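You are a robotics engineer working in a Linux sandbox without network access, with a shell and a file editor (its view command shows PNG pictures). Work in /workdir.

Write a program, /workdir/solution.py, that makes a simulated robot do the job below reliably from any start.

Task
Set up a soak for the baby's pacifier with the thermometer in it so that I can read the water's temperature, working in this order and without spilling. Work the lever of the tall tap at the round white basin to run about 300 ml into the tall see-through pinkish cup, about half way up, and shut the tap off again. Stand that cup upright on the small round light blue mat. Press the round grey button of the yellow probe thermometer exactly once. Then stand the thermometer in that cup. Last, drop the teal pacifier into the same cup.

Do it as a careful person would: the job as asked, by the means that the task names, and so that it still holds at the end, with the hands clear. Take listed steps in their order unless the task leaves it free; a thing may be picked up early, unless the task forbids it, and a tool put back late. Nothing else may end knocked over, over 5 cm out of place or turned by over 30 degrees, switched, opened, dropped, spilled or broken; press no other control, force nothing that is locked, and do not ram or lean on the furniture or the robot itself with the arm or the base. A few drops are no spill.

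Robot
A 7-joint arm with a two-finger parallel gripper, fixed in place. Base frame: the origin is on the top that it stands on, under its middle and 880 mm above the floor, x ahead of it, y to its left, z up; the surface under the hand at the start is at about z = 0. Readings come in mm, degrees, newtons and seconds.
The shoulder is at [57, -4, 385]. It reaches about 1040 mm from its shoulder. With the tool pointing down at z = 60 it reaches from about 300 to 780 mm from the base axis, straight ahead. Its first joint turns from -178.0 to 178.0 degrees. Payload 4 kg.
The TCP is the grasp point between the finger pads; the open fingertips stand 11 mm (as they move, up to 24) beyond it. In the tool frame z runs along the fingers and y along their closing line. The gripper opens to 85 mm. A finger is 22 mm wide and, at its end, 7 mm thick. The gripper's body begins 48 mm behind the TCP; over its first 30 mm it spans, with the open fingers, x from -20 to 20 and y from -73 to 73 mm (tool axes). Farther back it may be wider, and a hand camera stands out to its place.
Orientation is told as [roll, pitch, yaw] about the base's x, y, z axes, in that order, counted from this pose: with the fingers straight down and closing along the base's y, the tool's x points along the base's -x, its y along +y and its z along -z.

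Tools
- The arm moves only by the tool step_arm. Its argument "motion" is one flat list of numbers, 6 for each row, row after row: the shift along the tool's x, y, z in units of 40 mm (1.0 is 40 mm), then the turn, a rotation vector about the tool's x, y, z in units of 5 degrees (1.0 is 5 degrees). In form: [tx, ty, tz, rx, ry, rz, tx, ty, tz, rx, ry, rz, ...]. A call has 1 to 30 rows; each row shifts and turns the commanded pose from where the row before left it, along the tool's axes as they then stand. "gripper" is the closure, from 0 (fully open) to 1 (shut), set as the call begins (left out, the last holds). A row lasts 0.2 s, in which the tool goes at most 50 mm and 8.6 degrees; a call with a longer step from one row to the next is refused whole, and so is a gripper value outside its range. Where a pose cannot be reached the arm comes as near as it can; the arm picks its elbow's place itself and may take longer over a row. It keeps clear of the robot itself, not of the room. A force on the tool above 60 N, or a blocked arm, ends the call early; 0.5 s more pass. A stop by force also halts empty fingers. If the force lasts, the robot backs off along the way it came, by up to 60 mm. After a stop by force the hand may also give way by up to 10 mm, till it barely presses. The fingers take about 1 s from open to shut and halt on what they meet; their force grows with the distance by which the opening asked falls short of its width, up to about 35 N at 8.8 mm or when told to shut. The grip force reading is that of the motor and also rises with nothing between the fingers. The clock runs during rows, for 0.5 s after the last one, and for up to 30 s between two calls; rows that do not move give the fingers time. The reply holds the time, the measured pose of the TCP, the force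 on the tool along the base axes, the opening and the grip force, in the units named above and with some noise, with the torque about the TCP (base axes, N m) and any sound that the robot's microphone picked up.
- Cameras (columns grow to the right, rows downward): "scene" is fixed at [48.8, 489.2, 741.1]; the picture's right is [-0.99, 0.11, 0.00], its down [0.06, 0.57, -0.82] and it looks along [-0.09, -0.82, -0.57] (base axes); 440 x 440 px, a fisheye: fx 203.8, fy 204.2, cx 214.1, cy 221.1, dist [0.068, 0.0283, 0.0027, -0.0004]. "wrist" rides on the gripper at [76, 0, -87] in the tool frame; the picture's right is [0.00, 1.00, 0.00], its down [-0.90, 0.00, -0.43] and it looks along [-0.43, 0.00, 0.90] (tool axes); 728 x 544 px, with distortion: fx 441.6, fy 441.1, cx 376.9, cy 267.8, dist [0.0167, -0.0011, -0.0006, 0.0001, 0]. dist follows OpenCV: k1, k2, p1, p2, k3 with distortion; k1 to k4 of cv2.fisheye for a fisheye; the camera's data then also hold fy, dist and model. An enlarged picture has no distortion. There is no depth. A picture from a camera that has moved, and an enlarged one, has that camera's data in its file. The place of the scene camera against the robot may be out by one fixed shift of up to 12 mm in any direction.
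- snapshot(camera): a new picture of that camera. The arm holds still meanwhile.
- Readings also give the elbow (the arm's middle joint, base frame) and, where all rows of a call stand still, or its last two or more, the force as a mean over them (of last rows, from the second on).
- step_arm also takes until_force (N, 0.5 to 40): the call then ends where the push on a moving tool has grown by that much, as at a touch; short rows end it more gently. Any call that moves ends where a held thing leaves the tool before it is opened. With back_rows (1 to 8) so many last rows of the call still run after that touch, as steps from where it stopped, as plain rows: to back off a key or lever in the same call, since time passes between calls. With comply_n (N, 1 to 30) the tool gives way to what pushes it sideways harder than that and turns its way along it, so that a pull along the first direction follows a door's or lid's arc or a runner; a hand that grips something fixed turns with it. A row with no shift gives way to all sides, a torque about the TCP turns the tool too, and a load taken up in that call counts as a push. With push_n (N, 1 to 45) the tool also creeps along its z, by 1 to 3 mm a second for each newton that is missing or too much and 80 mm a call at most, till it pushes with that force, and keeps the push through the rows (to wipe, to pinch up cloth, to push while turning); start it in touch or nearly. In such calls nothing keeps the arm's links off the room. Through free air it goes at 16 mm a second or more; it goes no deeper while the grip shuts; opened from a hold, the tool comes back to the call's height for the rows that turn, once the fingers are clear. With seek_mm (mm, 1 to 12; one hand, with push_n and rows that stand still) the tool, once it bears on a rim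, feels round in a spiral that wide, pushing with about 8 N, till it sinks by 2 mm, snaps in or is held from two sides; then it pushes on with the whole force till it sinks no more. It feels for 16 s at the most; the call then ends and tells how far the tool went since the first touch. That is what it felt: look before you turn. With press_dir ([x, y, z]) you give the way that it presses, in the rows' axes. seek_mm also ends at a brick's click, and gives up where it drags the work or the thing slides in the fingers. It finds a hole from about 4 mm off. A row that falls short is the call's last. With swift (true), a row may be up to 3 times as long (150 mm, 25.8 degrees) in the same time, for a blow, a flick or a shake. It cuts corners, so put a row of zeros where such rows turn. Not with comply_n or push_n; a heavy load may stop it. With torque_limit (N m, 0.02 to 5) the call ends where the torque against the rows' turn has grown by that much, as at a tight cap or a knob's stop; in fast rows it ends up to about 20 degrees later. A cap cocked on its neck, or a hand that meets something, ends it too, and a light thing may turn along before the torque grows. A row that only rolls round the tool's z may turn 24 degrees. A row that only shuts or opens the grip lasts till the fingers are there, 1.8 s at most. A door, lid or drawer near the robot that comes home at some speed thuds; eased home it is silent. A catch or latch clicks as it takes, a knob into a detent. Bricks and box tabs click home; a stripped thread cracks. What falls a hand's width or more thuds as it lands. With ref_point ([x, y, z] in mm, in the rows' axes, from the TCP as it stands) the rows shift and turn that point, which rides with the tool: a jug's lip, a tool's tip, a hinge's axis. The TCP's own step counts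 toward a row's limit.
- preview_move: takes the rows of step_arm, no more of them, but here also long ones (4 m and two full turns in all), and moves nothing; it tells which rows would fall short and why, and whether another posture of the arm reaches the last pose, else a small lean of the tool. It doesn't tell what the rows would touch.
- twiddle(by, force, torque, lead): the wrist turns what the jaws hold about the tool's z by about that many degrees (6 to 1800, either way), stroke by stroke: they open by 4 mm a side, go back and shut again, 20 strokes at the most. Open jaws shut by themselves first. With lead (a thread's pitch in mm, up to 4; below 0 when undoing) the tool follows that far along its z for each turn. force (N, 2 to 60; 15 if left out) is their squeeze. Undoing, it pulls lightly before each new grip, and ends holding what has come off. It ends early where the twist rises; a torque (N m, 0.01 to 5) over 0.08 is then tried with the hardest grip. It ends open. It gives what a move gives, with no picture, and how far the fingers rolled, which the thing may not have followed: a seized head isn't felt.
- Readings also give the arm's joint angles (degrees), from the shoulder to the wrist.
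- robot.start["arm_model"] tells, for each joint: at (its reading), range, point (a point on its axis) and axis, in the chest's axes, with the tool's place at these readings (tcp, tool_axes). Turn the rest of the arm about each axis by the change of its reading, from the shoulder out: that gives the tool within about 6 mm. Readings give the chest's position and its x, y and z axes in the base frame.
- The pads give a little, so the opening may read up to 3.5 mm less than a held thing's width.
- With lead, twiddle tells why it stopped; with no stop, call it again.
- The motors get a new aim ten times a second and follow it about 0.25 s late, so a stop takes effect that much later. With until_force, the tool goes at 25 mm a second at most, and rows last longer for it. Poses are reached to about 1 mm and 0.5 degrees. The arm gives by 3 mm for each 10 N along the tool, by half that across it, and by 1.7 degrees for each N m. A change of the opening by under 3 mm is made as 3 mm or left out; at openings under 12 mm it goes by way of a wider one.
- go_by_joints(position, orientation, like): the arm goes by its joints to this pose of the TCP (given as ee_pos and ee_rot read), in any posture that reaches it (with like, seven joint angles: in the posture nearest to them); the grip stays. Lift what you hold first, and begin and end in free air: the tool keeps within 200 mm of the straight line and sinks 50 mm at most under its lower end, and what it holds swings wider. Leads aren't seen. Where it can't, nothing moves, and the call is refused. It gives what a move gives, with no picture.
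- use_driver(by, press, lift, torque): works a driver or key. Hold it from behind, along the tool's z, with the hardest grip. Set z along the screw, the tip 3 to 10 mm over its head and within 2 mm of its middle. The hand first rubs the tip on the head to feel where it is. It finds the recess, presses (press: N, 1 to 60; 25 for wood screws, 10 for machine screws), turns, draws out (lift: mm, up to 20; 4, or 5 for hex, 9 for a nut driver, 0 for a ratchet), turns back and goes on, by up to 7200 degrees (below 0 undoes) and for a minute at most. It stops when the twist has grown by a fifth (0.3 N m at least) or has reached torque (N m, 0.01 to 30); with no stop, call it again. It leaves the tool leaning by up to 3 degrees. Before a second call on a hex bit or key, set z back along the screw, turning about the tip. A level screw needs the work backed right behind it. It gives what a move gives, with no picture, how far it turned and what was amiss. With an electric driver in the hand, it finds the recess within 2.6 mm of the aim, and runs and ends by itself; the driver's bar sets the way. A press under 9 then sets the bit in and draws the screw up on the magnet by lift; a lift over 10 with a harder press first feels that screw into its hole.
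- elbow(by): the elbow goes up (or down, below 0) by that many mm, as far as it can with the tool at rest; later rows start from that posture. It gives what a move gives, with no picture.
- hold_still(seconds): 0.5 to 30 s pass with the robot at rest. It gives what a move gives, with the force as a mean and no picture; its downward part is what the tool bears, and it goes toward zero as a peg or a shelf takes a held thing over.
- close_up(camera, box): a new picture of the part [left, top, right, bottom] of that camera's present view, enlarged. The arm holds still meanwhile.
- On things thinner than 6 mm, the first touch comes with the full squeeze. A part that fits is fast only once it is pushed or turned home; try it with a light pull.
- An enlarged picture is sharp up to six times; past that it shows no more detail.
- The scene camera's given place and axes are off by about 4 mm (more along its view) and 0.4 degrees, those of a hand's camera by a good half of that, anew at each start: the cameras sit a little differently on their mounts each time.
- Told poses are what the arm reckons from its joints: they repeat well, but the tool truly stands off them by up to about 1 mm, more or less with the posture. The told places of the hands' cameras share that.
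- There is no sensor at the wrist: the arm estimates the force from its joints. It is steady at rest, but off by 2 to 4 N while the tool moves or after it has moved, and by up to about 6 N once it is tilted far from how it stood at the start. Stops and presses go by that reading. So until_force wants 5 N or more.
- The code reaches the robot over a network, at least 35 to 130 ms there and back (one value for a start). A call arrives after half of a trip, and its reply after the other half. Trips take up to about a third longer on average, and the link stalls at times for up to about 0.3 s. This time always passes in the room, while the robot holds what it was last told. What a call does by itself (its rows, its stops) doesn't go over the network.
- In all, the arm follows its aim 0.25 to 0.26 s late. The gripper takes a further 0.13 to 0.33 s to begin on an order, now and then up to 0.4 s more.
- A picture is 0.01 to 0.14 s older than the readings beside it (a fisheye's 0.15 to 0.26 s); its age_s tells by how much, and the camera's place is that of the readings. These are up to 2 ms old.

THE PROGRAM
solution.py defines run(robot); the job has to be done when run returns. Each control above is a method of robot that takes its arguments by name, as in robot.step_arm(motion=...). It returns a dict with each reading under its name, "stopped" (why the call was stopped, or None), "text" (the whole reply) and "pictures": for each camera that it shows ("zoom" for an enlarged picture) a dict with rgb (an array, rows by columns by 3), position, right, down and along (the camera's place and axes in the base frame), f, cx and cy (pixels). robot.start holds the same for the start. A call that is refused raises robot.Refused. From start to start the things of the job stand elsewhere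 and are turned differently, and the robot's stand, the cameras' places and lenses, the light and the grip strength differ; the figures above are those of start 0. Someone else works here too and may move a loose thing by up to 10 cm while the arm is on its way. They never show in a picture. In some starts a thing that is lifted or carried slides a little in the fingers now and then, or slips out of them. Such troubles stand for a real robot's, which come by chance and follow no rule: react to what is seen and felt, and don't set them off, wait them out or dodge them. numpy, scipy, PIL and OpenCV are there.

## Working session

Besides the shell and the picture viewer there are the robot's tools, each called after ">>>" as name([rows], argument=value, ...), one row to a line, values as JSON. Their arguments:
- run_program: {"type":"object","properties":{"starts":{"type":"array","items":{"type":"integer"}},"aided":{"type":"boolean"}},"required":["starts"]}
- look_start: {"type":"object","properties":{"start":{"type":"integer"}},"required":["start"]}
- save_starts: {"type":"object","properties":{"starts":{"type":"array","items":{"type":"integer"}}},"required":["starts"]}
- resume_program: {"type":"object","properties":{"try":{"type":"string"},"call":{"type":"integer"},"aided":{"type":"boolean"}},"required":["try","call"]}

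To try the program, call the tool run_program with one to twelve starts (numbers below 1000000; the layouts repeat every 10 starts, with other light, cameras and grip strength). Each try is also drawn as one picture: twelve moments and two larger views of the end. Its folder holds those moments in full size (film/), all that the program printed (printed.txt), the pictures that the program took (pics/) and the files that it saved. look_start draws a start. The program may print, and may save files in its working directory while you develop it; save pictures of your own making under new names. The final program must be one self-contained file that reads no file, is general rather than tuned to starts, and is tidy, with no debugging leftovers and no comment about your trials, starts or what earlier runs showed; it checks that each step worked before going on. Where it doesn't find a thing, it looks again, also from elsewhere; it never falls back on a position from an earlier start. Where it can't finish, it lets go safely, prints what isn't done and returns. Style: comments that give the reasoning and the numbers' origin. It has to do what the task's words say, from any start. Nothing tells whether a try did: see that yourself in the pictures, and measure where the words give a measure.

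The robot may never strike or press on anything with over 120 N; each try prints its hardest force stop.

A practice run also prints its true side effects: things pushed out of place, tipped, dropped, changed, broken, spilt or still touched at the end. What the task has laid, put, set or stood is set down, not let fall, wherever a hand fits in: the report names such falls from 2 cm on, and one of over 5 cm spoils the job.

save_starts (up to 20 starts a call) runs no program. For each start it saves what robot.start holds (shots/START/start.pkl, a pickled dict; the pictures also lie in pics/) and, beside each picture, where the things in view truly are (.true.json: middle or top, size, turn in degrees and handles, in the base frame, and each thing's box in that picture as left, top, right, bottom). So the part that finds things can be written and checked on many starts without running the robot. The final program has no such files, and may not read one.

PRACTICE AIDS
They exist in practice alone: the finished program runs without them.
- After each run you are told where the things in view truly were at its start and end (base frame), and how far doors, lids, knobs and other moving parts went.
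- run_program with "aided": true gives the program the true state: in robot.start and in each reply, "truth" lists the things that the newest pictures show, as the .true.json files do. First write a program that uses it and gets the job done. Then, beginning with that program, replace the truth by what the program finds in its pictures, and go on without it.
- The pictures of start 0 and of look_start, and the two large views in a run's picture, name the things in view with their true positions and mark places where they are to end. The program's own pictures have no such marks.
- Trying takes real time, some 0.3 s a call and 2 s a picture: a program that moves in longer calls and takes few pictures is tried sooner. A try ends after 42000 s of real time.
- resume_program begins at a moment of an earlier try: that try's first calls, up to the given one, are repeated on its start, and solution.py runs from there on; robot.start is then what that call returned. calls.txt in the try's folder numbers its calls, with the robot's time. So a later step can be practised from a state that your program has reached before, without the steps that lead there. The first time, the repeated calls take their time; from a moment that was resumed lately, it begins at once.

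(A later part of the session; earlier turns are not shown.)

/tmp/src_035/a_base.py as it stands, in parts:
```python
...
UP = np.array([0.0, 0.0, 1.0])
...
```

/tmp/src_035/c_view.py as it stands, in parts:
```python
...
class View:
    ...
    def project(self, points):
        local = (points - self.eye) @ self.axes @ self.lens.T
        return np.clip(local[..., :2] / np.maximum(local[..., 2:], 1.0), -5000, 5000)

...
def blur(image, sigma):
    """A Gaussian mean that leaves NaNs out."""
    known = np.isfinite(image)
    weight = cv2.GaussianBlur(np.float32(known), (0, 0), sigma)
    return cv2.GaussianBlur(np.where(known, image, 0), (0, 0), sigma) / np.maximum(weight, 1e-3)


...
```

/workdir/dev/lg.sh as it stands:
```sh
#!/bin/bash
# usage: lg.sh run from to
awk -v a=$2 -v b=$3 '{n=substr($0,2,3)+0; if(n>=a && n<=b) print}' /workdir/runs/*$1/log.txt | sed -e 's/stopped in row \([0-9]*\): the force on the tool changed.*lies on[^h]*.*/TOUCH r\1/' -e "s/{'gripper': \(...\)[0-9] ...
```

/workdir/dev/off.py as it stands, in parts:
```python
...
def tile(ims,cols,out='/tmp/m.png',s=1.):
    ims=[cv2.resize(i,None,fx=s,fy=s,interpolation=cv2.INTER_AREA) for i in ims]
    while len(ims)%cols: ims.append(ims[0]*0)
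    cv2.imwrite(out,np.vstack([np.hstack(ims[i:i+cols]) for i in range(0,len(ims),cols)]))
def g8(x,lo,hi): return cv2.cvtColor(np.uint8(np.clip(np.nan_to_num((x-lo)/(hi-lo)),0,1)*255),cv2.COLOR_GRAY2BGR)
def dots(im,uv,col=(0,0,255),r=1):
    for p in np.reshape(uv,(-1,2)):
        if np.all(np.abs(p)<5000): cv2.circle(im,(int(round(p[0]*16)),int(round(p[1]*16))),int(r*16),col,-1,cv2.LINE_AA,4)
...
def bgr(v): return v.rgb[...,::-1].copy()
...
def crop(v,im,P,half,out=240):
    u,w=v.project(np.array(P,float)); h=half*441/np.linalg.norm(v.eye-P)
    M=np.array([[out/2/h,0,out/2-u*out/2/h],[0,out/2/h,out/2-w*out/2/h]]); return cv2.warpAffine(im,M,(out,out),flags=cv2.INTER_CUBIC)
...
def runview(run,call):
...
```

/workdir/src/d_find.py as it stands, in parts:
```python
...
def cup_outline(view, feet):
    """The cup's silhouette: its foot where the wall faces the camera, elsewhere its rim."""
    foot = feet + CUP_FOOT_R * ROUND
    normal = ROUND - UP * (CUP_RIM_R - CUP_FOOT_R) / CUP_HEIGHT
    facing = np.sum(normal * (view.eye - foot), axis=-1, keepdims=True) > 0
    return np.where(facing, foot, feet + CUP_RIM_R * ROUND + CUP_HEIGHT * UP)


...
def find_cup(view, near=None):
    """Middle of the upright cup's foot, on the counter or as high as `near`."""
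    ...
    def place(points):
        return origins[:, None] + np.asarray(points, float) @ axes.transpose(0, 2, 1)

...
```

>>> run_program(starts=[150,151,152,153,154,155,156,157,158,159])

```text
start 150: the program ran to its end; ended at 498 s after 238 calls; force stops 0; side effects: none; picture: runs/037_start150/film.png
truly, at the start (base frame, mm): measuring cup middle [739.0, 50.0, 68.0], turned -90.0 degrees; drip mat middle [627.0, -34.0, 2.0], turned -73.0 degrees; probe thermometer start button middle [333.0, -18.0, 16.0], slid to -0.0 (shut 0.0, open 2.0); probe thermometer middle [274.0, -62.0, 7.0], turned -143.0 degrees; pacifier middle [681.0, -233.0, 17.0], turned 180.0 degrees
truly, at the end (base frame, mm): measuring cup middle [628.0, -33.0, 72.0], turned -84.0 degrees; drip mat middle [627.0, -34.0, 2.0], turned -73.0 degrees; probe thermometer start button middle [657.0, -51.0, 153.0], slid to -0.0 (shut 0.0, open 2.0); probe thermometer middle [635.0, -39.0, 84.0], turned 153.0 degrees; pacifier middle [617.0, -11.0, 68.0], turned 152.0 degrees; gold bangle middle [520.0, -225.0, 9.0], turned -180.0 degrees; jewelry dish middle [480.0, -225.0, 7.0], turned -180.0 degrees; silver brooch middle [440.0, -250.0, 11.0], turned 180.0 degrees; battery middle [540.0, -310.0, 25.0], turned -180.0 degrees; rechargeable battery middle [580.0, -330.0, 25.0], turned -180.0 degrees; battery cover middle [615.0, -417.0, 162.0], turned to -0.0 degrees (shut 0.0, open 120.0); dental retainer middle [343.0, -228.0, 5.0], turned -160.0 degrees; automatic soap dispenser middle [615.0, -369.0, 85.0], turned -180.0 degrees; ultrasonic cleaner lid middle [400.0, -414.0, 106.0], turned to -0.0 degrees (shut 0.0, open 105.0); worn toothbrush head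 middle [210.0, -312.0, 186.0], turned 180.0 degrees; retainer tablet middle [300.0, -285.0, 5.0], turned -90.0 degrees
truly, parts that move: probe thermometer start button slides from 0 (shut) to 2 (open) mm: -0 at the start, -0 to -0 on the way, -0 at the end; toothpaste tube lid turns from 0 (shut) to 150 (open) degrees: -0 at the start, -0 to -0 on the way, -0 at the end; battery cover turns from 0 (shut) to 120 (open) degrees: -0 at the start, -0 to -0 on the way, -0 at the end; toothpaste tube lid turns from 0 (shut) to 150 (open) degrees: -0 at the start, -0 to -0 on the way, -0 at the end; toothpaste tube lid turns from 0 (shut) to 150 (open) degrees: -0 at the start, -0 to -0 on the way, -0 at the end; counter tap turns from 0 (shut) to 45 (open) degrees: 0 at the start, 0 to 12.9 on the way, 0 at the end; ultrasonic cleaner lid turns from 0 (shut) to 105 (open) degrees: -0 at the start, -0 to -0 on the way, -0 at the end; ultrasonic cleaner start button slides from 0 (shut) to 3 (open) mm: -0 at the start, -0 to -0 on the way, -0 at the end
The cup holds about 305 ml.
All done.

start 151: the program ran to its end; ended at 432 s after 202 calls; force stops 0; side effects: none; picture: runs/037_start151/film.png
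truly, at the start (base frame, mm): measuring cup middle [641.0, 59.0, 68.0], turned 63.0 degrees; drip mat middle [533.0, -153.0, 2.0], turned -123.0 degrees; probe thermometer start button middle [425.0, 86.0, 16.0], slid to -0.0 (shut 0.0, open 2.0); probe thermometer middle [441.0, 15.0, 7.0], turned -77.0 degrees; pacifier middle [555.0, -60.0, 17.0], turned 70.0 degrees
truly, at the end (base frame, mm): measuring cup middle [538.0, -152.0, 72.0], turned 31.0 degrees; drip mat middle [533.0, -153.0, 2.0], turned -123.0 degrees; probe thermometer start button middle [572.0, -145.0, 163.0], slid to -0.0 (shut 0.0, open 2.0); probe thermometer middle [560.0, -146.0, 90.0], turned -171.0 degrees; pacifier middle [528.0, -170.0, 62.0], turned 6.0 degrees; battery cover middle [515.0, -418.0, 162.0], turned to -0.0 degrees (shut 0.0, open 120.0); gold bangle middle [420.0, -225.0, 9.0], turned 180.0 degrees; battery middle [440.0, -310.0, 25.0], turned 180.0 degrees; jewelry dish middle [380.0, -225.0, 7.0], turned 180.0 degrees; automatic soap dispenser middle [515.0, -369.0, 85.0], turned 180.0 degrees; rechargeable battery middle [480.0, -330.0, 25.0], turned 180.0 degrees; silver brooch middle [340.0, -250.0, 11.0], turned 180.0 degrees; ultrasonic cleaner lid middle [300.0, -414.0, 106.0], turned to -0.0 degrees (shut 0.0, open 105.0); dental retainer middle [243.0, -228.0, 5.0], turned -160.0 degrees; ultrasonic cleaner middle [300.0, -400.0, 50.0], turned 180.0 degrees; retainer tablet middle [200.0, -285.0, 5.0], turned -90.0 degrees
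truly, parts that move: probe thermometer start button slides from 0 (shut) to 2 (open) mm: -0 at the start, -0 to -0 on the way, -0 at the end; battery cover turns from 0 (shut) to 120 (open) degrees: -0 at the start, -0 to -0 on the way, -0 at the end; ultrasonic cleaner lid turns from 0 (shut) to 105 (open) degrees: -0 at the start, -0 to -0 on the way, -0 at the end; counter tap turns from 0 (shut) to 45 (open) degrees: 0 at the start, 0 to 13.2 on the way, 0 at the end; ultrasonic cleaner start button slides from 0 (shut) to 3 (open) mm: -0 at the start, -0 to -0 on the way, -0 at the end; electric toothbrush start button slides from 0 (shut) to 2 (open) mm: -0 at the start, -0 to -0 on the way, -0 at the end; nail care drawer slides from 0 (shut) to 380 (open) mm: 0 at the start, 0 to 0 on the way, 0 at the end
The cup holds about 309 ml.
All done.

start 152: the program ran to its end; ended at 467 s after 243 calls; force stops 0; side effects: none; picture: runs/037_start152/film.png
truly, at the start (base frame, mm): measuring cup middle [548.0, -448.0, 68.0], turned -134.0 degrees; drip mat middle [325.0, -572.0, 2.0], turned 3.0 degrees; probe thermometer start button middle [222.0, -217.0, 16.0], slid to -0.0 (shut 0.0, open 2.0); probe thermometer middle [273.0, -269.0, 7.0], turned -46.0 degrees; pacifier middle [401.0, -471.0, 17.0], turned -112.0 degrees; worn toothbrush head middle [-72.0, -369.0, 186.0], turned 135.0 degrees; toothpaste tube middle [-135.0, -641.0, 558.0], turned 129.0 degrees; face wash tube middle [-281.0, -445.0, 558.0], turned 123.0 degrees; electric toothbrush start button middle [-63.0, -360.0, 100.0], slid to -0.0 (shut 0.0, open 2.0); electric toothbrush middle [-74.0, -371.0, 83.0], turned 135.0 degrees; ultrasonic cleaner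 lid middle [-10.0, -576.0, 106.0], turned to -0.0 degrees (shut 0.0, open 105.0); ultrasonic cleaner start button middle [6.0, -475.0, 53.0], slid to -0.0 (shut 0.0, open 3.0); face wash tube middle [-336.0, -494.0, 558.0], turned 148.0 degrees; dental retainer middle [81.0, -403.0, 5.0], turned 155.0 degrees; rinse cup middle [-384.0, -388.0, 515.0], turned 131.0 degrees; retainer tablet middle [11.0, -414.0, 5.0], turned -135.0 degrees
truly, at the end (base frame, mm): measuring cup middle [322.0, -571.0, 72.0], turned -145.0 degrees; drip mat middle [325.0, -572.0, 2.0], turned 3.0 degrees; probe thermometer start button middle [339.0, -599.0, 165.0], slid to -0.0 (shut 0.0, open 2.0); probe thermometer middle [335.0, -593.0, 91.0], turned 121.0 degrees; pacifier middle [319.0, -556.0, 63.0], turned -85.0 degrees; battery cover middle [140.0, -730.0, 162.0], turned to -0.0 degrees (shut 0.0, open 120.0); gold bangle middle [209.0, -527.0, 9.0], turned 135.0 degrees; battery middle [163.0, -601.0, 25.0], turned 135.0 degrees; automatic soap dispenser middle [174.0, -696.0, 85.0], turned 135.0 degrees; rechargeable battery middle [177.0, -643.0, 25.0], turned 135.0 degrees; jewelry dish middle [180.0, -499.0, 7.0], turned 135.0 degrees; silver brooch middle [134.0, -488.0, 11.0], turned 135.0 degrees; ultrasonic cleaner lid middle [-10.0, -576.0, 106.0], turned to -0.0 degrees (shut 0.0, open 105.0); ultrasonic cleaner middle [0.0, -566.0, 50.0], turned 135.0 degrees; dental retainer middle [81.0, -403.0, 5.0], turned 155.0 degrees; retainer tablet middle [11.0, -414.0, 5.0], turned -135.0 degrees
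truly, parts that move: probe thermometer start button slides from 0 (shut) to 2 (open) mm: -0 at the start, -0 to -0 on the way, -0 at the end; electric toothbrush start button slides from 0 (shut) to 2 (open) mm: -0 at the start, -0 to -0 on the way, -0 at the end; ultrasonic cleaner lid turns from 0 (shut) to 105 (open) degrees: -0 at the start, -0 to -0 on the way, -0 at the end; ultrasonic cleaner start button slides from 0 (shut) to 3 (open) mm: -0 at the start, -0 to -0 on the way, -0 at the end; toothpaste tube lid turns from 0 (shut) to 150 (open) degrees: -0 at the start, -0 to -0 on the way, -0 at the end; face wash tube lid turns from 0 (shut) to 150 (open) degrees: -0 at the start, -0 to -0 on the way, -0 at the end; face wash tube lid turns from 0 (shut) to 150 (open) degrees: -0 at the start, -0 to -0 on the way, -0 at the end; battery cover turns from 0 (shut) to 120 (open) degrees: -0 at the start, -0 to -0 on the way, -0 at the end
The cup holds about 310 ml.
Trying to stand the thermometer in the cup: the thermometer met something on its way into the cup.
All done.

start 153: the program ran to its end; ended at 438 s after 194 calls; force stops 0; side effects: none; picture: runs/037_start153/film.png
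truly, at the start (base frame, mm): measuring cup middle [445.0, 513.0, 68.0], turned 59.0 degrees; drip mat middle [524.0, 367.0, 2.0], turned 84.0 degrees; probe thermometer start button middle [330.0, 250.0, 16.0], slid to -0.0 (shut 0.0, open 2.0); probe thermometer middle [262.0, 224.0, 7.0], turned -159.0 degrees; pacifier middle [758.0, 71.0, 17.0], turned -97.0 degrees; toothpaste tube lid middle [651.0, -75.0, 483.0], turned to -0.0 degrees (shut 0.0, open 150.0); toothpaste tube middle [651.0, -75.0, 558.0], turned -126.0 degrees; worn toothbrush head middle [334.0, -108.0, 186.0], turned -135.0 degrees; ultrasonic cleaner lid middle [540.0, -45.0, 106.0], turned to -0.0 degrees (shut 0.0, open 105.0); battery cover middle [695.0, 104.0, 162.0], turned to -0.0 degrees (shut 0.0, open 120.0); ultrasonic cleaner plug middle [662.0, -224.0, 210.0], turned -135.0 degrees; battery charger plug middle [761.0, -125.0, 210.0], turned -135.0 degrees; electric toothbrush start button middle [325.0, -98.0, 100.0], slid to -0.0 (shut 0.0, open 2.0); ultrasonic cleaner start button middle [440.0, -30.0, 53.0], slid to -0.0 (shut 0.0, open 3.0); toothbrush charger plug middle [577.0, -308.0, 210.0], turned -135.0 degrees; ultrasonic cleaner middle [531.0, -36.0, 50.0], turned -135.0 degrees
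truly, at the end (base frame, mm): measuring cup middle [525.0, 372.0, 72.0], turned 23.0 degrees; drip mat middle [524.0, 367.0, 2.0], turned 84.0 degrees; probe thermometer start button middle [550.0, 394.0, 153.0], slid to -0.0 (shut 0.0, open 2.0); probe thermometer middle [530.0, 378.0, 84.0], turned -140.0 degrees; pacifier middle [529.0, 363.0, 60.0], turned 152.0 degrees; battery cover middle [695.0, 104.0, 162.0], turned to -0.0 degrees (shut 0.0, open 120.0); gold bangle middle [491.0, 173.0, 9.0], turned -135.0 degrees; battery middle [566.0, 127.0, 25.0], turned -135.0 degrees; jewelry dish middle [463.0, 145.0, 7.0], turned -135.0 degrees; automatic soap dispenser middle [660.0, 139.0, 85.0], turned -135.0 degrees; rechargeable battery middle [608.0, 141.0, 25.0], turned -135.0 degrees; silver brooch middle [453.0, 99.0, 11.0], turned -135.0 degrees; ultrasonic cleaner lid middle [540.0, -45.0, 106.0], turned to -0.0 degrees (shut 0.0, open 105.0); dental retainer middle [368.0, 46.0, 5.0], turned -115.0 degrees; ultrasonic cleaner start button middle [440.0, -30.0, 53.0], slid to -0.0 (shut 0.0, open 3.0); ultrasonic cleaner middle [531.0, -36.0, 50.0], turned -135.0 degrees
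truly, parts that move: probe thermometer start button slides from 0 (shut) to 2 (open) mm: -0 at the start, -0 to -0 on the way, -0 at the end; toothpaste tube lid turns from 0 (shut) to 150 (open) degrees: -0 at the start, -0 to -0 on the way, -0 at the end; ultrasonic cleaner lid turns from 0 (shut) to 105 (open) degrees: -0 at the start, -0 to -0 on the way, -0 at the end; battery cover turns from 0 (shut) to 120 (open) degrees: -0 at the start, -0 to -0 on the way, -0 at the end; electric toothbrush start button slides from 0 (shut) to 2 (open) mm: -0 at the start, -0 to -0 on the way, -0 at the end; ultrasonic cleaner start button slides from 0 (shut) to 3 (open) mm: -0 at the start, -0 to -0 on the way, -0 at the end; toothpaste tube lid turns from 0 (shut) to 150 (open) degrees: -0 at the start, -0 to -0 on the way, -0 at the end; toothpaste tube lid turns from 0 (shut) to 150 (open) degrees: -0 at the start, -0 to -0 on the way, -0 at the end
The cup holds about 293 ml.
All done.

start 154: the program ran to its end; ended at 504 s after 234 calls; force stops 0; side effects: none; picture: runs/037_start154/film.png
truly, at the start (base frame, mm): measuring cup middle [814.0, 48.0, 68.0], turned -161.0 degrees; drip mat middle [516.0, 42.0, 2.0], turned 167.0 degrees; probe thermometer start button middle [373.0, 13.0, 16.0], slid to -0.0 (shut 0.0, open 2.0); probe thermometer middle [377.0, -60.0, 7.0], turned -87.0 degrees; pacifier middle [754.0, -434.0, 17.0], turned -55.0 degrees; toothpaste tube middle [457.0, -514.0, 558.0], turned -171.0 degrees; toothpaste tube lid middle [358.0, -548.0, 483.0], turned to -0.0 degrees (shut 0.0, open 150.0); toothpaste tube middle [358.0, -549.0, 558.0], turned 174.0 degrees; worn toothbrush head middle [210.0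, -312.0, 186.0], turned 180.0 degrees; toothpaste tube middle [456.0, -589.0, 558.0], turned 169.0 degrees; ultrasonic cleaner lid middle [400.0, -414.0, 106.0], turned to -0.0 degrees (shut 0.0, open 105.0); battery cover middle [615.0, -417.0, 162.0], turned to -0.0 degrees (shut 0.0, open 120.0); electric toothbrush start button middle [210.0, -299.0, 100.0], slid to -0.0 (shut 0.0, open 2.0)
truly, at the end (base frame, mm): measuring cup middle [517.0, 42.0, 72.0], turned -168.0 degrees; drip mat middle [516.0, 42.0, 2.0], turned 168.0 degrees; probe thermometer middle [519.0, 50.0, 85.0], turned -105.0 degrees; pacifier middle [513.0, 14.0, 71.0], turned 32.0 degrees; jewelry dish middle [480.0, -225.0, 7.0], turned -180.0 degrees; gold bangle middle [520.0, -225.0, 9.0], turned -180.0 degrees; silver brooch middle [440.0, -250.0, 11.0], turned 180.0 degrees; dental retainer middle [343.0, -228.0, 5.0], turned -160.0 degrees; worn toothbrush head middle [210.0, -312.0, 186.0], turned 180.0 degrees; battery middle [540.0, -310.0, 25.0], turned -180.0 degrees; ultrasonic cleaner start button middle [340.0, -332.0, 53.0], slid to -0.0 (shut 0.0, open 3.0); electric toothbrush start button middle [210.0, -299.0, 100.0], slid to -0.0 (shut 0.0, open 2.0); retainer tablet middle [300.0, -285.0, 5.0], turned -90.0 degrees; rechargeable battery middle [580.0, -330.0, 25.0], turned -180.0 degrees; ultrasonic cleaner lid middle [400.0, -414.0, 106.0], turned to -0.0 degrees (shut 0.0, open 105.0); electric toothbrush middle [210.0, -315.0, 83.0], turned 180.0 degrees
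truly, parts that move: probe thermometer start button slides from 0 (shut) to 2 (open) mm: -0 at the start, -0 to -0 on the way, -0 at the end; toothpaste tube lid turns from 0 (shut) to 150 (open) degrees: -0 at the start, -0 to -0 on the way, -0 at the end; ultrasonic cleaner lid turns from 0 (shut) to 105 (open) degrees: -0 at the start, -0 to -0 on the way, -0 at the end; battery cover turns from 0 (shut) to 120 (open) degrees: -0 at the start, -0 to -0 on the way, -0 at the end; electric toothbrush start button slides from 0 (shut) to 2 (open) mm: -0 at the start, -0 to -0 on the way, -0 at the end; counter tap turns from 0 (shut) to 45 (open) degrees: 0 at the start, 0 to 13.2 on the way, 0 at the end; ultrasonic cleaner start button slides from 0 (shut) to 3 (open) mm: -0 at the start, -0 to -0 on the way, -0 at the end; nail care drawer slides from 0 (shut) to 380 (open) mm: 0 at the start, 0 to 0 on the way, 0 at the end
The cup holds about 300 ml.
Trying to stand the thermometer in the cup: the arm was stopped on its way (the held thing left the tool; the commanded pose is now the measured one).
All done.

start 155: the program ran to its end; ended at 371 s after 176 calls; force stops 0; side effects: none; picture: runs/037_start155/film.png
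truly, at the start (base frame, mm): measuring cup middle [354.0, 432.0, 68.0], turned 168.0 degrees; drip mat middle [600.0, 307.0, 2.0], turned 151.0 degrees; probe thermometer start button middle [284.0, 195.0, 16.0], slid to -0.0 (shut 0.0, open 2.0); probe thermometer middle [224.0, 154.0, 7.0], turned -146.0 degrees; pacifier middle [449.0, 289.0, 17.0], turned -72.0 degrees; gold bangle middle [527.0, 209.0, 9.0], turned -135.0 degrees; jewelry dish middle [498.0, 181.0, 7.0], turned -135.0 degrees; battery cover middle [730.0, 140.0, 162.0], turned to -0.0 degrees (shut 0.0, open 120.0); silver brooch middle [488.0, 135.0, 11.0], turned -135.0 degrees; battery middle [601.0, 163.0, 25.0], turned -135.0 degrees
truly, at the end (base frame, mm): measuring cup middle [601.0, 306.0, 72.0], turned 159.0 degrees; drip mat middle [600.0, 307.0, 2.0], turned 151.0 degrees; probe thermometer start button middle [631.0, 320.0, 164.0], slid to -0.0 (shut 0.0, open 2.0); probe thermometer middle [623.0, 315.0, 91.0], turned -152.0 degrees; pacifier middle [599.0, 289.0, 62.0], turned -64.0 degrees; battery cover middle [730.0, 140.0, 162.0], turned to -0.0 degrees (shut 0.0, open 120.0); automatic soap dispenser middle [696.0, 174.0, 85.0], turned -135.0 degrees; battery middle [601.0, 163.0, 25.0], turned -135.0 degrees; rechargeable battery middle [643.0, 177.0, 25.0], turned -135.0 degrees; gold bangle middle [527.0, 209.0, 9.0], turned -135.0 degrees; ultrasonic cleaner lid middle [576.0, -10.0, 106.0], turned to -0.0 degrees (shut 0.0, open 105.0); jewelry dish middle [498.0, 181.0, 7.0], turned -135.0 degrees; silver brooch middle [488.0, 135.0, 11.0], turned -135.0 degrees; ultrasonic cleaner start button middle [475.0, 6.0, 53.0], slid to -0.0 (shut 0.0, open 3.0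); ultrasonic cleaner middle [566.0, 0.0, 50.0], turned -135.0 degrees; toothpaste tube lid middle [686.0, -39.0, 483.0], turned to -0.0 degrees (shut 0.0, open 150.0)
truly, parts that move: probe thermometer start button slides from 0 (shut) to 2 (open) mm: -0 at the start, -0 to -0 on the way, -0 at the end; battery cover turns from 0 (shut) to 120 (open) degrees: -0 at the start, -0 to -0 on the way, -0 at the end; toothpaste tube lid turns from 0 (shut) to 150 (open) degrees: -0 at the start, -0 to -0 on the way, -0 at the end; lens solution bottle lid turns from 0 (shut) to 150 (open) degrees: -0 at the start, -0 to -0 on the way, -0 at the end; counter tap turns from 0 (shut) to 45 (open) degrees: 0 at the start, 0 to 13.2 on the way, 0 at the end; ultrasonic cleaner lid turns from 0 (shut) to 105 (open) degrees: -0 at the start, -0 to -0 on the way, -0 at the end; ultrasonic cleaner start button slides from 0 (shut) to 3 (open) mm: -0 at the start, -0 to -0 on the way, -0 at the end; electric toothbrush start button slides from 0 (shut) to 2 (open) mm: -0 at the start, -0 to -0 on the way, -0 at the end
The cup holds about 310 ml.
All done.

start 156: the program ran to its end; ended at 493 s after 233 calls; force stops 0; side effects: none; picture: runs/037_start156/film.png
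truly, at the start (base frame, mm): measuring cup middle [682.0, 56.0, 68.0], turned 118.0 degrees; drip mat middle [498.0, -72.0, 2.0], turned -133.0 degrees; probe thermometer start button middle [335.0, 106.0, 16.0], slid to -0.0 (shut 0.0, open 2.0); probe thermometer middle [370.0, 42.0, 7.0], turned -62.0 degrees; pacifier middle [617.0, -94.0, 17.0], turned -12.0 degrees; toothpaste tube middle [258.0, -549.0, 558.0], turned 174.0 degrees; lens solution bottle middle [137.0, -514.0, 546.0], turned -162.0 degrees; toothpaste tube middle [356.0, -589.0, 558.0], turned 169.0 degrees; ultrasonic cleaner lid middle [300.0, -414.0, 106.0], turned to -0.0 degrees (shut 0.0, open 105.0); face wash tube middle [16.0, -514.0, 558.0], turned 168.0 degrees; battery cover middle [515.0, -418.0, 162.0], turned to -0.0 degrees (shut 0.0, open 120.0); ultrasonic cleaner plug middle [260.0, -626.0, 210.0], turned 180.0 degrees; ultrasonic cleaner start button middle [240.0, -332.0, 53.0], slid to -0.0 (shut 0.0, open 3.0); battery charger plug middle [400.0, -626.0, 210.0], turned 180.0 degrees; ultrasonic cleaner middle [300.0, -400.0, 50.0], turned 180.0 degrees; automatic soap dispenser middle [515.0, -369.0, 85.0], turned 180.0 degrees
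truly, at the end (base frame, mm): measuring cup middle [503.0, -72.0, 72.0], turned 76.0 degrees; drip mat middle [498.0, -72.0, 2.0], turned -133.0 degrees; probe thermometer start button middle [504.0, -106.0, 153.0], slid to -0.0 (shut 0.0, open 2.0); probe thermometer middle [502.0, -81.0, 84.0], turned 96.0 degrees; pacifier middle [523.0, -63.0, 63.0], turned 126.0 degrees; gold bangle middle [420.0, -225.0, 9.0], turned 180.0 degrees; jewelry dish middle [380.0, -225.0, 7.0], turned 180.0 degrees; silver brooch middle [340.0, -250.0, 11.0], turned 180.0 degrees; battery middle [440.0, -310.0, 25.0], turned 180.0 degrees; rechargeable battery middle [480.0, -330.0, 25.0], turned 180.0 degrees; automatic soap dispenser middle [515.0, -369.0, 85.0], turned 180.0 degrees; dental retainer middle [243.0, -228.0, 5.0], turned -160.0 degrees; ultrasonic cleaner lid middle [300.0, -414.0, 106.0], turned to -0.0 degrees (shut 0.0, open 105.0); ultrasonic cleaner middle [300.0, -400.0, 50.0], turned 180.0 degrees; toothpaste tube middle [357.0, -514.0, 558.0], turned -171.0 degrees
truly, parts that move: probe thermometer start button slides from 0 (shut) to 2 (open) mm: -0 at the start, -0 to -0 on the way, -0 at the end; ultrasonic cleaner lid turns from 0 (shut) to 105 (open) degrees: -0 at the start, -0 to -0 on the way, -0 at the end; battery cover turns from 0 (shut) to 120 (open) degrees: -0 at the start, -0 to -0 on the way, -0 at the end; ultrasonic cleaner start button slides from 0 (shut) to 3 (open) mm: -0 at the start, -0 to -0 on the way, -0 at the end; toothpaste tube lid turns from 0 (shut) to 150 (open) degrees: -0 at the start, -0 to -0 on the way, -0 at the end; counter tap turns from 0 (shut) to 45 (open) degrees: 0 at the start, 0 to 13.2 on the way,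 0 at the end; electric toothbrush start button slides from 0 (shut) to 2 (open) mm: -0 at the start, -0 to -0 on the way, -0 at the end; nail care drawer slides from 0 (shut) to 380 (open) mm: 0 at the start, 0 to 0 on the way, 0 at the end
The cup holds about 311 ml.
Trying to stand the thermometer in the cup: the arm has no clear way to the cup.
All done.

start 157: the program ran to its end; ended at 452 s after 207 calls; force stops 0; side effects: none; picture: runs/037_start157/film.png
truly, at the start (base frame, mm): measuring cup middle [468.0, 552.0, 68.0], turned 61.0 degrees; drip mat middle [604.0, 341.0, 2.0], turned -65.0 degrees; probe thermometer start button middle [386.0, 228.0, 16.0], slid to -0.0 (shut 0.0, open 2.0); probe thermometer middle [324.0, 189.0, 7.0], turned -148.0 degrees; pacifier middle [770.0, 241.0, 17.0], turned 19.0 degrees; worn toothbrush head middle [369.0, -72.0, 186.0], turned -135.0 degrees; ultrasonic cleaner lid middle [576.0, -10.0, 106.0], turned to -0.0 degrees (shut 0.0, open 105.0); battery cover middle [730.0, 140.0, 162.0], turned to -0.0 degrees (shut 0.0, open 120.0); electric toothbrush start button middle [360.0, -63.0, 100.0], slid to -0.0 (shut 0.0, open 2.0); ultrasonic cleaner start button middle [475.0, 6.0, 53.0], slid to -0.0 (shut 0.0, open 3.0); silver brooch middle [488.0, 135.0, 11.0], turned -135.0 degrees; jewelry dish middle [498.0, 181.0, 7.0], turned -135.0 degrees; gold bangle middle [527.0, 209.0, 9.0], turned -135.0 degrees; dental retainer middle [403.0, 82.0, 5.0], turned -115.0 degrees; battery middle [601.0, 163.0, 25.0], turned -135.0 degrees; electric toothbrush middle [371.0, -74.0, 83.0], turned -135.0 degrees
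truly, at the end (base frame, mm): measuring cup middle [595.0, 337.0, 72.0], turned 30.0 degrees; drip mat middle [604.0, 341.0, 2.0], turned -65.0 degrees; probe thermometer start button middle [623.0, 353.0, 164.0], slid to -0.0 (shut 0.0, open 2.0); probe thermometer middle [615.0, 348.0, 91.0], turned -149.0 degrees; pacifier middle [584.0, 345.0, 62.0], turned -63.0 degrees; battery cover middle [730.0, 140.0, 162.0], turned to -0.0 degrees (shut 0.0, open 120.0); automatic soap dispenser middle [696.0, 174.0, 85.0], turned -135.0 degrees; battery middle [601.0, 163.0, 25.0], turned -135.0 degrees; gold bangle middle [527.0, 209.0, 9.0], turned -135.0 degrees; rechargeable battery middle [643.0, 177.0, 25.0], turned -135.0 degrees; jewelry dish middle [498.0, 181.0, 7.0], turned -135.0 degrees; silver brooch middle [488.0, 135.0, 11.0], turned -135.0 degrees; ultrasonic cleaner lid middle [576.0, -10.0, 106.0], turned to -0.0 degrees (shut 0.0, open 105.0); ultrasonic cleaner start button middle [475.0, 6.0, 53.0], slid to -0.0 (shut 0.0, open 3.0); ultrasonic cleaner middle [566.0, 0.0, 50.0], turned -135.0 degrees; dental retainer middle [403.0, 82.0, 5.0], turned -115.0 degrees
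truly, parts that move: probe thermometer start button slides from 0 (shut) to 2 (open) mm: -0 at the start, -0 to -0 on the way, -0 at the end; ultrasonic cleaner lid turns from 0 (shut) to 105 (open) degrees: -0 at the start, -0 to -0 on the way, -0 at the end; battery cover turns from 0 (shut) to 120 (open) degrees: -0 at the start, -0 to -0 on the way, -0 at the end; electric toothbrush start button slides from 0 (shut) to 2 (open) mm: -0 at the start, -0 to -0 on the way, -0 at the end; ultrasonic cleaner start button slides from 0 (shut) to 3 (open) mm: -0 at the start, -0 to -0 on the way, -0 at the end; counter tap turns from 0 (shut) to 45 (open) degrees: 0 at the start, 0 to 13.2 on the way, 0 at the end; tweezers leg turns from 0 (shut) to 6 (open) degrees: -0 at the start, -0 to -0 on the way, -0 at the end; nail care drawer slides from 0 (shut) to 380 (open) mm: 0 at the start, 0 to 0 on the way, 0 at the end
The cup holds about 306 ml.
All done.

start 158: the program ran to its end; ended at 754 s after 353 calls; force stops 0; side effects: none; picture: runs/037_start158/film.png
truly, at the start (base frame, mm): measuring cup middle [531.0, 66.0, 68.0], turned -87.0 degrees; drip mat middle [705.0, -4.0, 2.0], turned 99.0 degrees; probe thermometer middle [361.0, -66.0, 7.0], turned -25.0 degrees; pacifier middle [557.0, -193.0, 17.0], turned 139.0 degrees; toothpaste tube lid middle [357.0, -513.0, 483.0], turned to -0.0 degrees (shut 0.0, open 150.0); toothpaste tube middle [357.0, -514.0, 558.0], turned -171.0 degrees; battery cover middle [515.0, -417.0, 162.0], turned to -0.0 degrees (shut 0.0, open 120.0)
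truly, at the end (base frame, mm): measuring cup middle [709.0, -5.0, 72.0], turned -8.0 degrees; drip mat middle [705.0, -4.0, 2.0], turned 99.0 degrees; probe thermometer start button middle [741.0, -4.0, 154.0], slid to -0.0 (shut 0.0, open 2.0); probe thermometer middle [716.0, -4.0, 84.0], turned -180.0 degrees; pacifier middle [683.0, 3.0, 75.0], turned -175.0 degrees; gold bangle middle [420.0, -225.0, 9.0], turned -180.0 degrees; battery cover middle [515.0, -417.0, 162.0], turned to -0.0 degrees (shut 0.0, open 120.0); rechargeable battery middle [480.0, -330.0, 25.0], turned -180.0 degrees; automatic soap dispenser middle [515.0, -369.0, 85.0], turned -180.0 degrees; battery middle [440.0, -310.0, 25.0], turned -180.0 degrees; jewelry dish middle [380.0, -225.0, 7.0], turned -180.0 degrees; silver brooch middle [340.0, -250.0, 11.0], turned 180.0 degrees
truly, parts that move: toothpaste tube lid turns from 0 (shut) to 150 (open) degrees: -0 at the start, -0 to -0 on the way, -0 at the end; battery cover turns from 0 (shut) to 120 (open) degrees: -0 at the start, -0 to -0 on the way, -0 at the end; counter tap turns from 0 (shut) to 45 (open) degrees: 0 at the start, 0 to 13.8 on the way, 0 at the end; ultrasonic cleaner lid turns from 0 (shut) to 105 (open) degrees: -0 at the start, -0 to -0 on the way, -0 at the end; probe thermometer start button slides from 0 (shut) to 2 (open) mm: -0 at the start, -0 to -0 on the way, -0 at the end; ultrasonic cleaner start button slides from 0 (shut) to 3 (open) mm: -0 at the start, -0 to -0 on the way, -0 at the end; electric toothbrush start button slides from 0 (shut) to 2 (open) mm: -0 at the start, -0 to -0 on the way, -0 at the end; nail care drawer slides from 0 (shut) to 380 (open) mm: 0 at the start, 0 to 0 on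 the way, 0 at the end
Trying to run 300 ml into the cup: the cup was never where it had just been seen.
Trying to run 300 ml into the cup: the cup was never where it had just been seen.
Trying to run 300 ml into the cup: no water was seen to have run into the cup.
Trying to run 300 ml into the cup: no water was seen to have run into the cup.
The cup holds about 289 ml.
All done.

start 159: the program ran to its end; ended at 419 s after 188 calls; force stops 0; side effects: none; picture: runs/037_start159/film.png
truly, at the start (base frame, mm): measuring cup middle [702.0, 64.0, 68.0], turned 26.0 degrees; drip mat middle [665.0, -208.0, 2.0], turned -107.0 degrees; probe thermometer start button middle [347.0, 57.0, 16.0], slid to -0.0 (shut 0.0, open 2.0); probe thermometer middle [329.0, -14.0, 7.0], turned -104.0 degrees; pacifier middle [703.0, -453.0, 17.0], turned -27.0 degrees
truly, at the end (base frame, mm): measuring cup middle [662.0, -206.0, 72.0], turned 10.0 degrees; drip mat middle [665.0, -208.0, 2.0], turned -107.0 degrees; probe thermometer start button middle [693.0, -215.0, 164.0], slid to -0.0 (shut 0.0, open 2.0); probe thermometer middle [686.0, -213.0, 91.0], turned 162.0 degrees; pacifier middle [647.0, -213.0, 63.0], turned -26.0 degrees; battery cover middle [615.0, -417.0, 162.0], turned to -0.0 degrees (shut 0.0, open 120.0); automatic soap dispenser middle [615.0, -369.0, 85.0], turned -180.0 degrees; battery middle [540.0, -310.0, 25.0], turned -180.0 degrees; rechargeable battery middle [580.0, -330.0, 25.0], turned -180.0 degrees; gold bangle middle [520.0, -225.0, 9.0], turned -180.0 degrees; jewelry dish middle [480.0, -225.0, 7.0], turned -180.0 degrees; ultrasonic cleaner lid middle [400.0, -414.0, 106.0], turned to -0.0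 degrees (shut 0.0, open 105.0); silver brooch middle [440.0, -250.0, 11.0], turned 180.0 degrees; ultrasonic cleaner middle [400.0, -400.0, 50.0], turned -180.0 degrees; dental retainer middle [343.0, -228.0, 5.0], turned -160.0 degrees; battery charger middle [545.0, -515.0, 21.0], turned 180.0 degrees
truly, parts that move: probe thermometer start button slides from 0 (shut) to 2 (open) mm: -0 at the start, -0 to -0 on the way, -0 at the end; battery cover turns from 0 (shut) to 120 (open) degrees: -0 at the start, -0 to -0 on the way, -0 at the end; counter tap turns from 0 (shut) to 45 (open) degrees: 0 at the start, 0 to 13.2 on the way, 0 at the end; ultrasonic cleaner lid turns from 0 (shut) to 105 (open) degrees: -0 at the start, -0 to -0 on the way, -0 at the end; ultrasonic cleaner start button slides from 0 (shut) to 3 (open) mm: -0 at the start, -0 to -0 on the way, -0 at the end; electric toothbrush start button slides from 0 (shut) to 2 (open) mm: -0 at the start, -0 to -0 on the way, -0 at the end; nail care drawer slides from 0 (shut) to 380 (open) mm: 0 at the start, 0 to 0 on the way, 0 at the end; brush drawer slides from 0 (shut) to 380 (open) mm: 0 at the start, 0 to 0 on the way, 0 at the end
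The cup holds about 306 ml.
All done.
```

```bash
cd /workdir; dev/lg.sh 037_start158 37 260 | cut -c1-125 | grep -E "find_cup|water_level|FAILED|> work_lever|take|> scan|reach the|> release|heard" | head -120
```

```text
[ 38 76.1] < find_cup S([527.7 66.7 0. ], 0.62, 0.0) 
[ 38 76.1] < find_cup S([530.9 66.5 0. ], 0.82, 0.0) 
[ 38 76.1] < find_cup S([530.2 67. 0. ], 0.58, 0.0) 
[ 38 76.1] > take (cup, function, 38)
[ 40 95.6] < find_cup S([530.4 67. 0. ], 0.89, 0.0) 
[ 42 101.3] < reach the cup way 2 of 11 cost 1.5 gap [60.] cpu 0.2
[ 43 101.3] < find_cup S([533.7 68.4 0. ], 0.64, 0.0) 
[ 46 107.8] < take ([-93.2 32.3 86.9], arr(3, 3)) 
[ 52 133.6] > release ((([ 814.9 -264.2 218.5], arr(3, 3))))
[ 58 144.0] < find_cup S([ 822.8 -302.4 12. ], 0.56, 0.0) 
[ 58 144.0] > take (cup, function, 38)
[ 60 145.7] < find_cup S([ 821.1 -299.5 12. ], 0.59, 0.0) 
[ 63 155.2] < reach the cup way 0 of 11 cost 0.0 gap [32.] cpu 0.6
[ 64 155.2] < find_cup S([ 816.4 -294.3 12. ], 0.50, 0.0) 
[ 67 161.9] < take ([-95.6 29.5 85.3], arr(3, 3)) 
[ 71 170.9] > release ((([ 817.2 -265.4 218.6], arr(3, 3))))
[ 76 180.1] < find_cup S([ 822.3 -301.3 12. ], 0.58, 0.0) 
[ 76 180.1] > take (cup, function, 38)
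[ 78 181.9] < find_cup S([ 821.8 -299.4 12. ], 0.60, 0.0) 
[ 81 191.7] < reach the cup way 0 of 11 cost 0.0 gap [32.] cpu 0.6
[ 82 191.7] < find_cup S([ 815.8 -293.7 12. ], 0.47, 0.0) 
[ 86 199.7] < find_cup S([ 822.3 -301.5 12. ], 0.59, 0.0) 
[ 89 209.1] < reach the cup way 0 of 11 cost 0.0 gap [29.] cpu 0.3
[ 90 209.1] < find_cup S([ 815.9 -293.9 12. ], 0.47, 0.0) 
[ 94 217.1] < find_cup S([ 822.2 -302.2 12. ], 0.61, 0.0) 
[ 97 226.5] < reach the cup way 0 of 11 cost 0.0 gap [29.] cpu 0.4
[ 98 226.5] < find_cup S([ 814. -294.5 12. ], 0.48, 0.0) 
[102 234.4] < find_cup S([ 822.5 -302. 12. ], 0.59, 0.0) 
[105 244.2] < reach the cup way 0 of 11 cost 0.0 gap [30.] cpu 0.4
[106 244.2] < find_cup S([ 816.9 -294. 12. ], 0.46, 0.0) 
[107 245.7] < come_over FAILED the cup was never where it had just been seen
[107 245.7] < take FAILED the cup was never where it had just been seen
[107 245.7] < move_cup FAILED the cup was never where it had just been seen
[107 245.7] < cup_under_spout FAILED the cup was never where it had just been seen
[107 245.7] < fill_cup FAILED the cup was never where it had just been seen
[110 251.9] < find_cup S([ 822.3 -302. 12. ], 0.58, 0.0) 
[110 251.9] > take (cup, function, 38)
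[112 253.3] < find_cup S([ 821.6 -298.9 12. ], 0.61, 0.0) 
[116 265.5] < reach the cup way 5 of 11 cost 5.6 gap [19.] cpu 0.4
[117 265.5] < find_cup S([ 814.9 -291.2 12. ], 0.41, 0.0) 
[122 275.4] < find_cup S([ 820.7 -298.9 12. ], 0.59, 0.0) 
[126 287.4] < reach the cup way 5 of 11 cost 5.6 gap [20.] cpu 0.5
[127 287.4] < find_cup S([ 815.1 -290.1 12. ], 0.43, 0.0) 
[132 297.2] < find_cup S([ 822.7 -302.5 12. ], 0.62, 0.0) 
[136 309.6] < reach the cup way 5 of 11 cost 5.6 gap [17.] cpu 0.6
[137 309.6] < find_cup S([ 815.1 -289.6 12. ], 0.38, 0.0) 
[142 319.4] < find_cup S([ 821.1 -298.5 12. ], 0.60, 0.0) 
[146 331.4] < reach the cup way 5 of 11 cost 5.6 gap [20.] cpu 0.5
[147 331.4] < find_cup S([ 815.4 -290.8 12. ], 0.42, 0.0) 
[148 333.4] < come_over FAILED the cup was never where it had just been seen
[148 333.4] < take FAILED the cup was never where it had just been seen
[148 333.4] < move_cup FAILED the cup was never where it had just been seen
[148 333.4] < cup_under_spout FAILED the cup was never where it had just been seen
[148 333.4] < fill_cup FAILED the cup was never where it had just been seen
[152 341.4] < find_cup S([ 822.4 -302.6 12. ], 0.60, 0.0) 
[152 341.4] > take (cup, function, 38)
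[154 343.0] < find_cup S([ 820.8 -299.1 12. ], 0.61, 0.0) 
[157 353.5] < reach the cup way 6 of 11 cost 5.6 gap [43.] cpu 0.5
[158 353.5] < find_cup S([ 814.3 -296.5 12. ], 0.48, 0.0) 
[161 360.4] < take ([-94.5 31. 89.2], arr(3, 3)) 
[165 370.4] > release ((([ 838.8 -279.4 214.2], arr(3, 3))))
[172 384.7] < find_cup S([ 817.3 -302.8 12. ], 0.52, 0.0) 
[172 384.7] < water_level (51.59, 0.11) 
[172 384.7] > work_lever (8.33)
[174 389.4] < reach the lever way 0 of 12 cost 0.0 gap [60.] cpu 0.2
[187 415.6] < find_cup S([ 816.3 -300.6 12. ], 0.54, 0.0) 
[187 415.6] < water_level (47.99, 0.15) 
[187 415.6] < fill_cup FAILED no water was seen to have run into the cup
[189 419.6] < find_cup S([ 815.6 -307.1 12. ], 0.69, 0.0) 
[189 419.6] < water_level (41.00, 0.21) 
[189 419.6] > work_lever (8.33)
[191 425.9] < reach the lever way 0 of 12 cost 0.0 gap [60.] cpu 0.2
[205 455.3] < find_cup S([ 815.7 -297.4 12. ], 0.56, 0.0) 
[205 455.3] < water_level (59.49, 0.30) 
[205 455.3] < fill_cup FAILED no water was seen to have run into the cup
[207 461.9] < find_cup S([ 815.7 -307.5 12. ], 0.68, 0.0) 
[207 461.9] < water_level (60.00, 0.49) 
[207 461.9] > work_lever (1.80)
[209 468.5] < reach the lever way 0 of 12 cost 0.0 gap [60.] cpu 0.2
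[222 490.4] < find_cup S([ 815.6 -307.1 12. ], 0.69, 0.0) 
[222 490.4] < water_level (66.68, 0.54) 
[224 494.2] > take (cup, function, 38)
[226 498.3] < find_cup S([ 816. -307.5 12. ], 0.70, 0.0) 
[230 511.6] < reach the cup way 6 of 11 cost 5.6 gap [34.] cpu 0.5
[231 511.6] < find_cup S([ 808.3 -298.7 12. ], 0.40, 0.0) 
[236 522.4] < find_cup S([ 814.9 -307.1 12. ], 0.66, 0.0) 
[240 535.2] < reach the cup way 6 of 11 cost 5.6 gap [33.] cpu 0.7
[241 535.2] < find_cup S([ 808.1 -298.7 12. ], 0.42, 0.0) 
[244 541.7] < take ([-94.3 29.9 92. ], arr(3, 3)) cpu 2.9
[250 565.0] > release ((([693.6 35.7 204.6], arr(3, 3))))
[255 573.7] < find_cup S([712.3 3.6 4. ], 0.60, 0.0) 
[255 573.7] > take (cup, function, 38)
[257 575.4] < find_cup S([711.4 4.5 4. ], 0.59, 0.0) 
[259 579.5] < reach the cup way 0 of 11 cost 0.0 gap [60.] cpu 0.2
[260 579.5] < find_cup S([710.6 5.9 4. ], 0.49, 0.0) 
```

View /workdir/runs/037_start158/film.png

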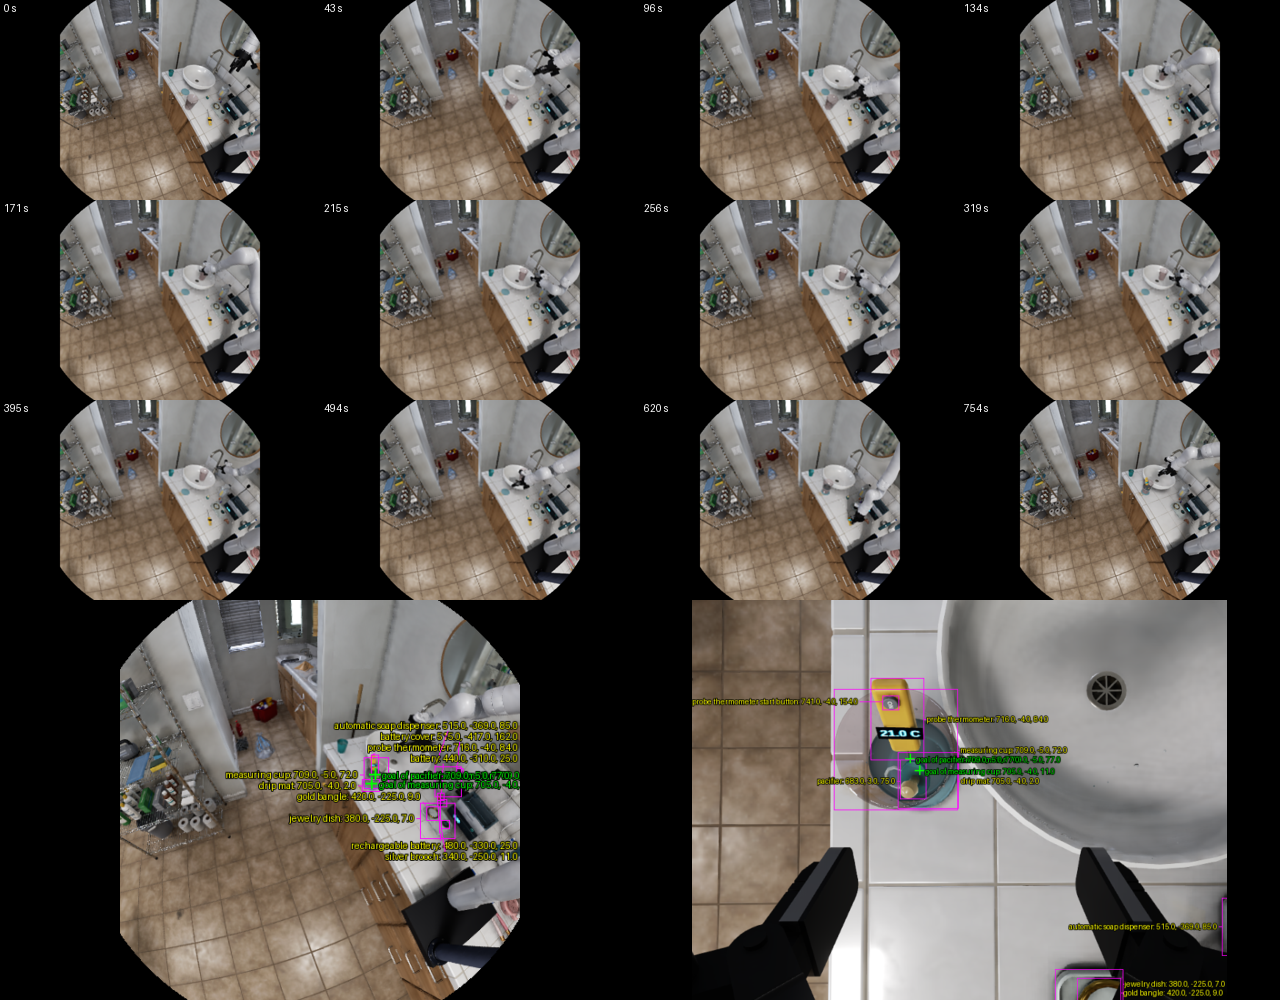

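```bash
cd /workdir; grep -E "fit_basin|camera_shift" runs/037_start158/log.txt; cat > /tmp/q3.py <<'E'
exec(open('/workdir/dev/off.py').read())
run='037_start158'
ims=[];ims2=[];ims3=[]
for c in (58,82,187,189,255):
    v=runview(run,c); near=np.array([815,-300,12.]) if c<250 else np.array([705,-4,4.])
    s=find_cup(v,near); print(c,s)
    a=bgr(v); b=g8(blur(v.red+v.blue,1.5),-0.1,0.2); dots(b,v.project(cup_outline(v,s.place[None,None])),r=1.2)
    ims.append(crop(v,a,near+70*UP,120,280)); ims2.append(crop(v,b,near+70*UP,120,280))
tile(ims+ims2,5)
E
python /tmp/q3.py
```

```text
[  4    7.8] < camera_shift ([ 1.4  0.2 -2. ], 0.83) 
[  5    7.8] < fit_basin (Basin([ 806.4 -235.2], -1.0), 0.78) 
[  7   11.9] < fit_basin (Basin([ 806.  -234.8], -0.9), 0.81) 
58 Sighting(place=array([ 822.8, -302.4,   12. ]), score=np.float64(0.5632167458534241), angle=0.0, roll=0.0)
82 Sighting(place=array([ 816. , -294.4,   12. ]), score=np.float64(0.4898155927658081), angle=0.0, roll=0.0)
187 Sighting(place=array([ 816.3, -300.7,   12. ]), score=np.float64(0.5430951118469238), angle=0.0, roll=0.0)
189 Sighting(place=array([ 815.7, -307. ,   12. ]), score=np.float64(0.6863872408866882), angle=0.0, roll=0.0)
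255 Sighting(place=array([712.2,   3.7,   4. ]), score=np.float64(0.5971272587776184), angle=0.0, roll=0.0)
```

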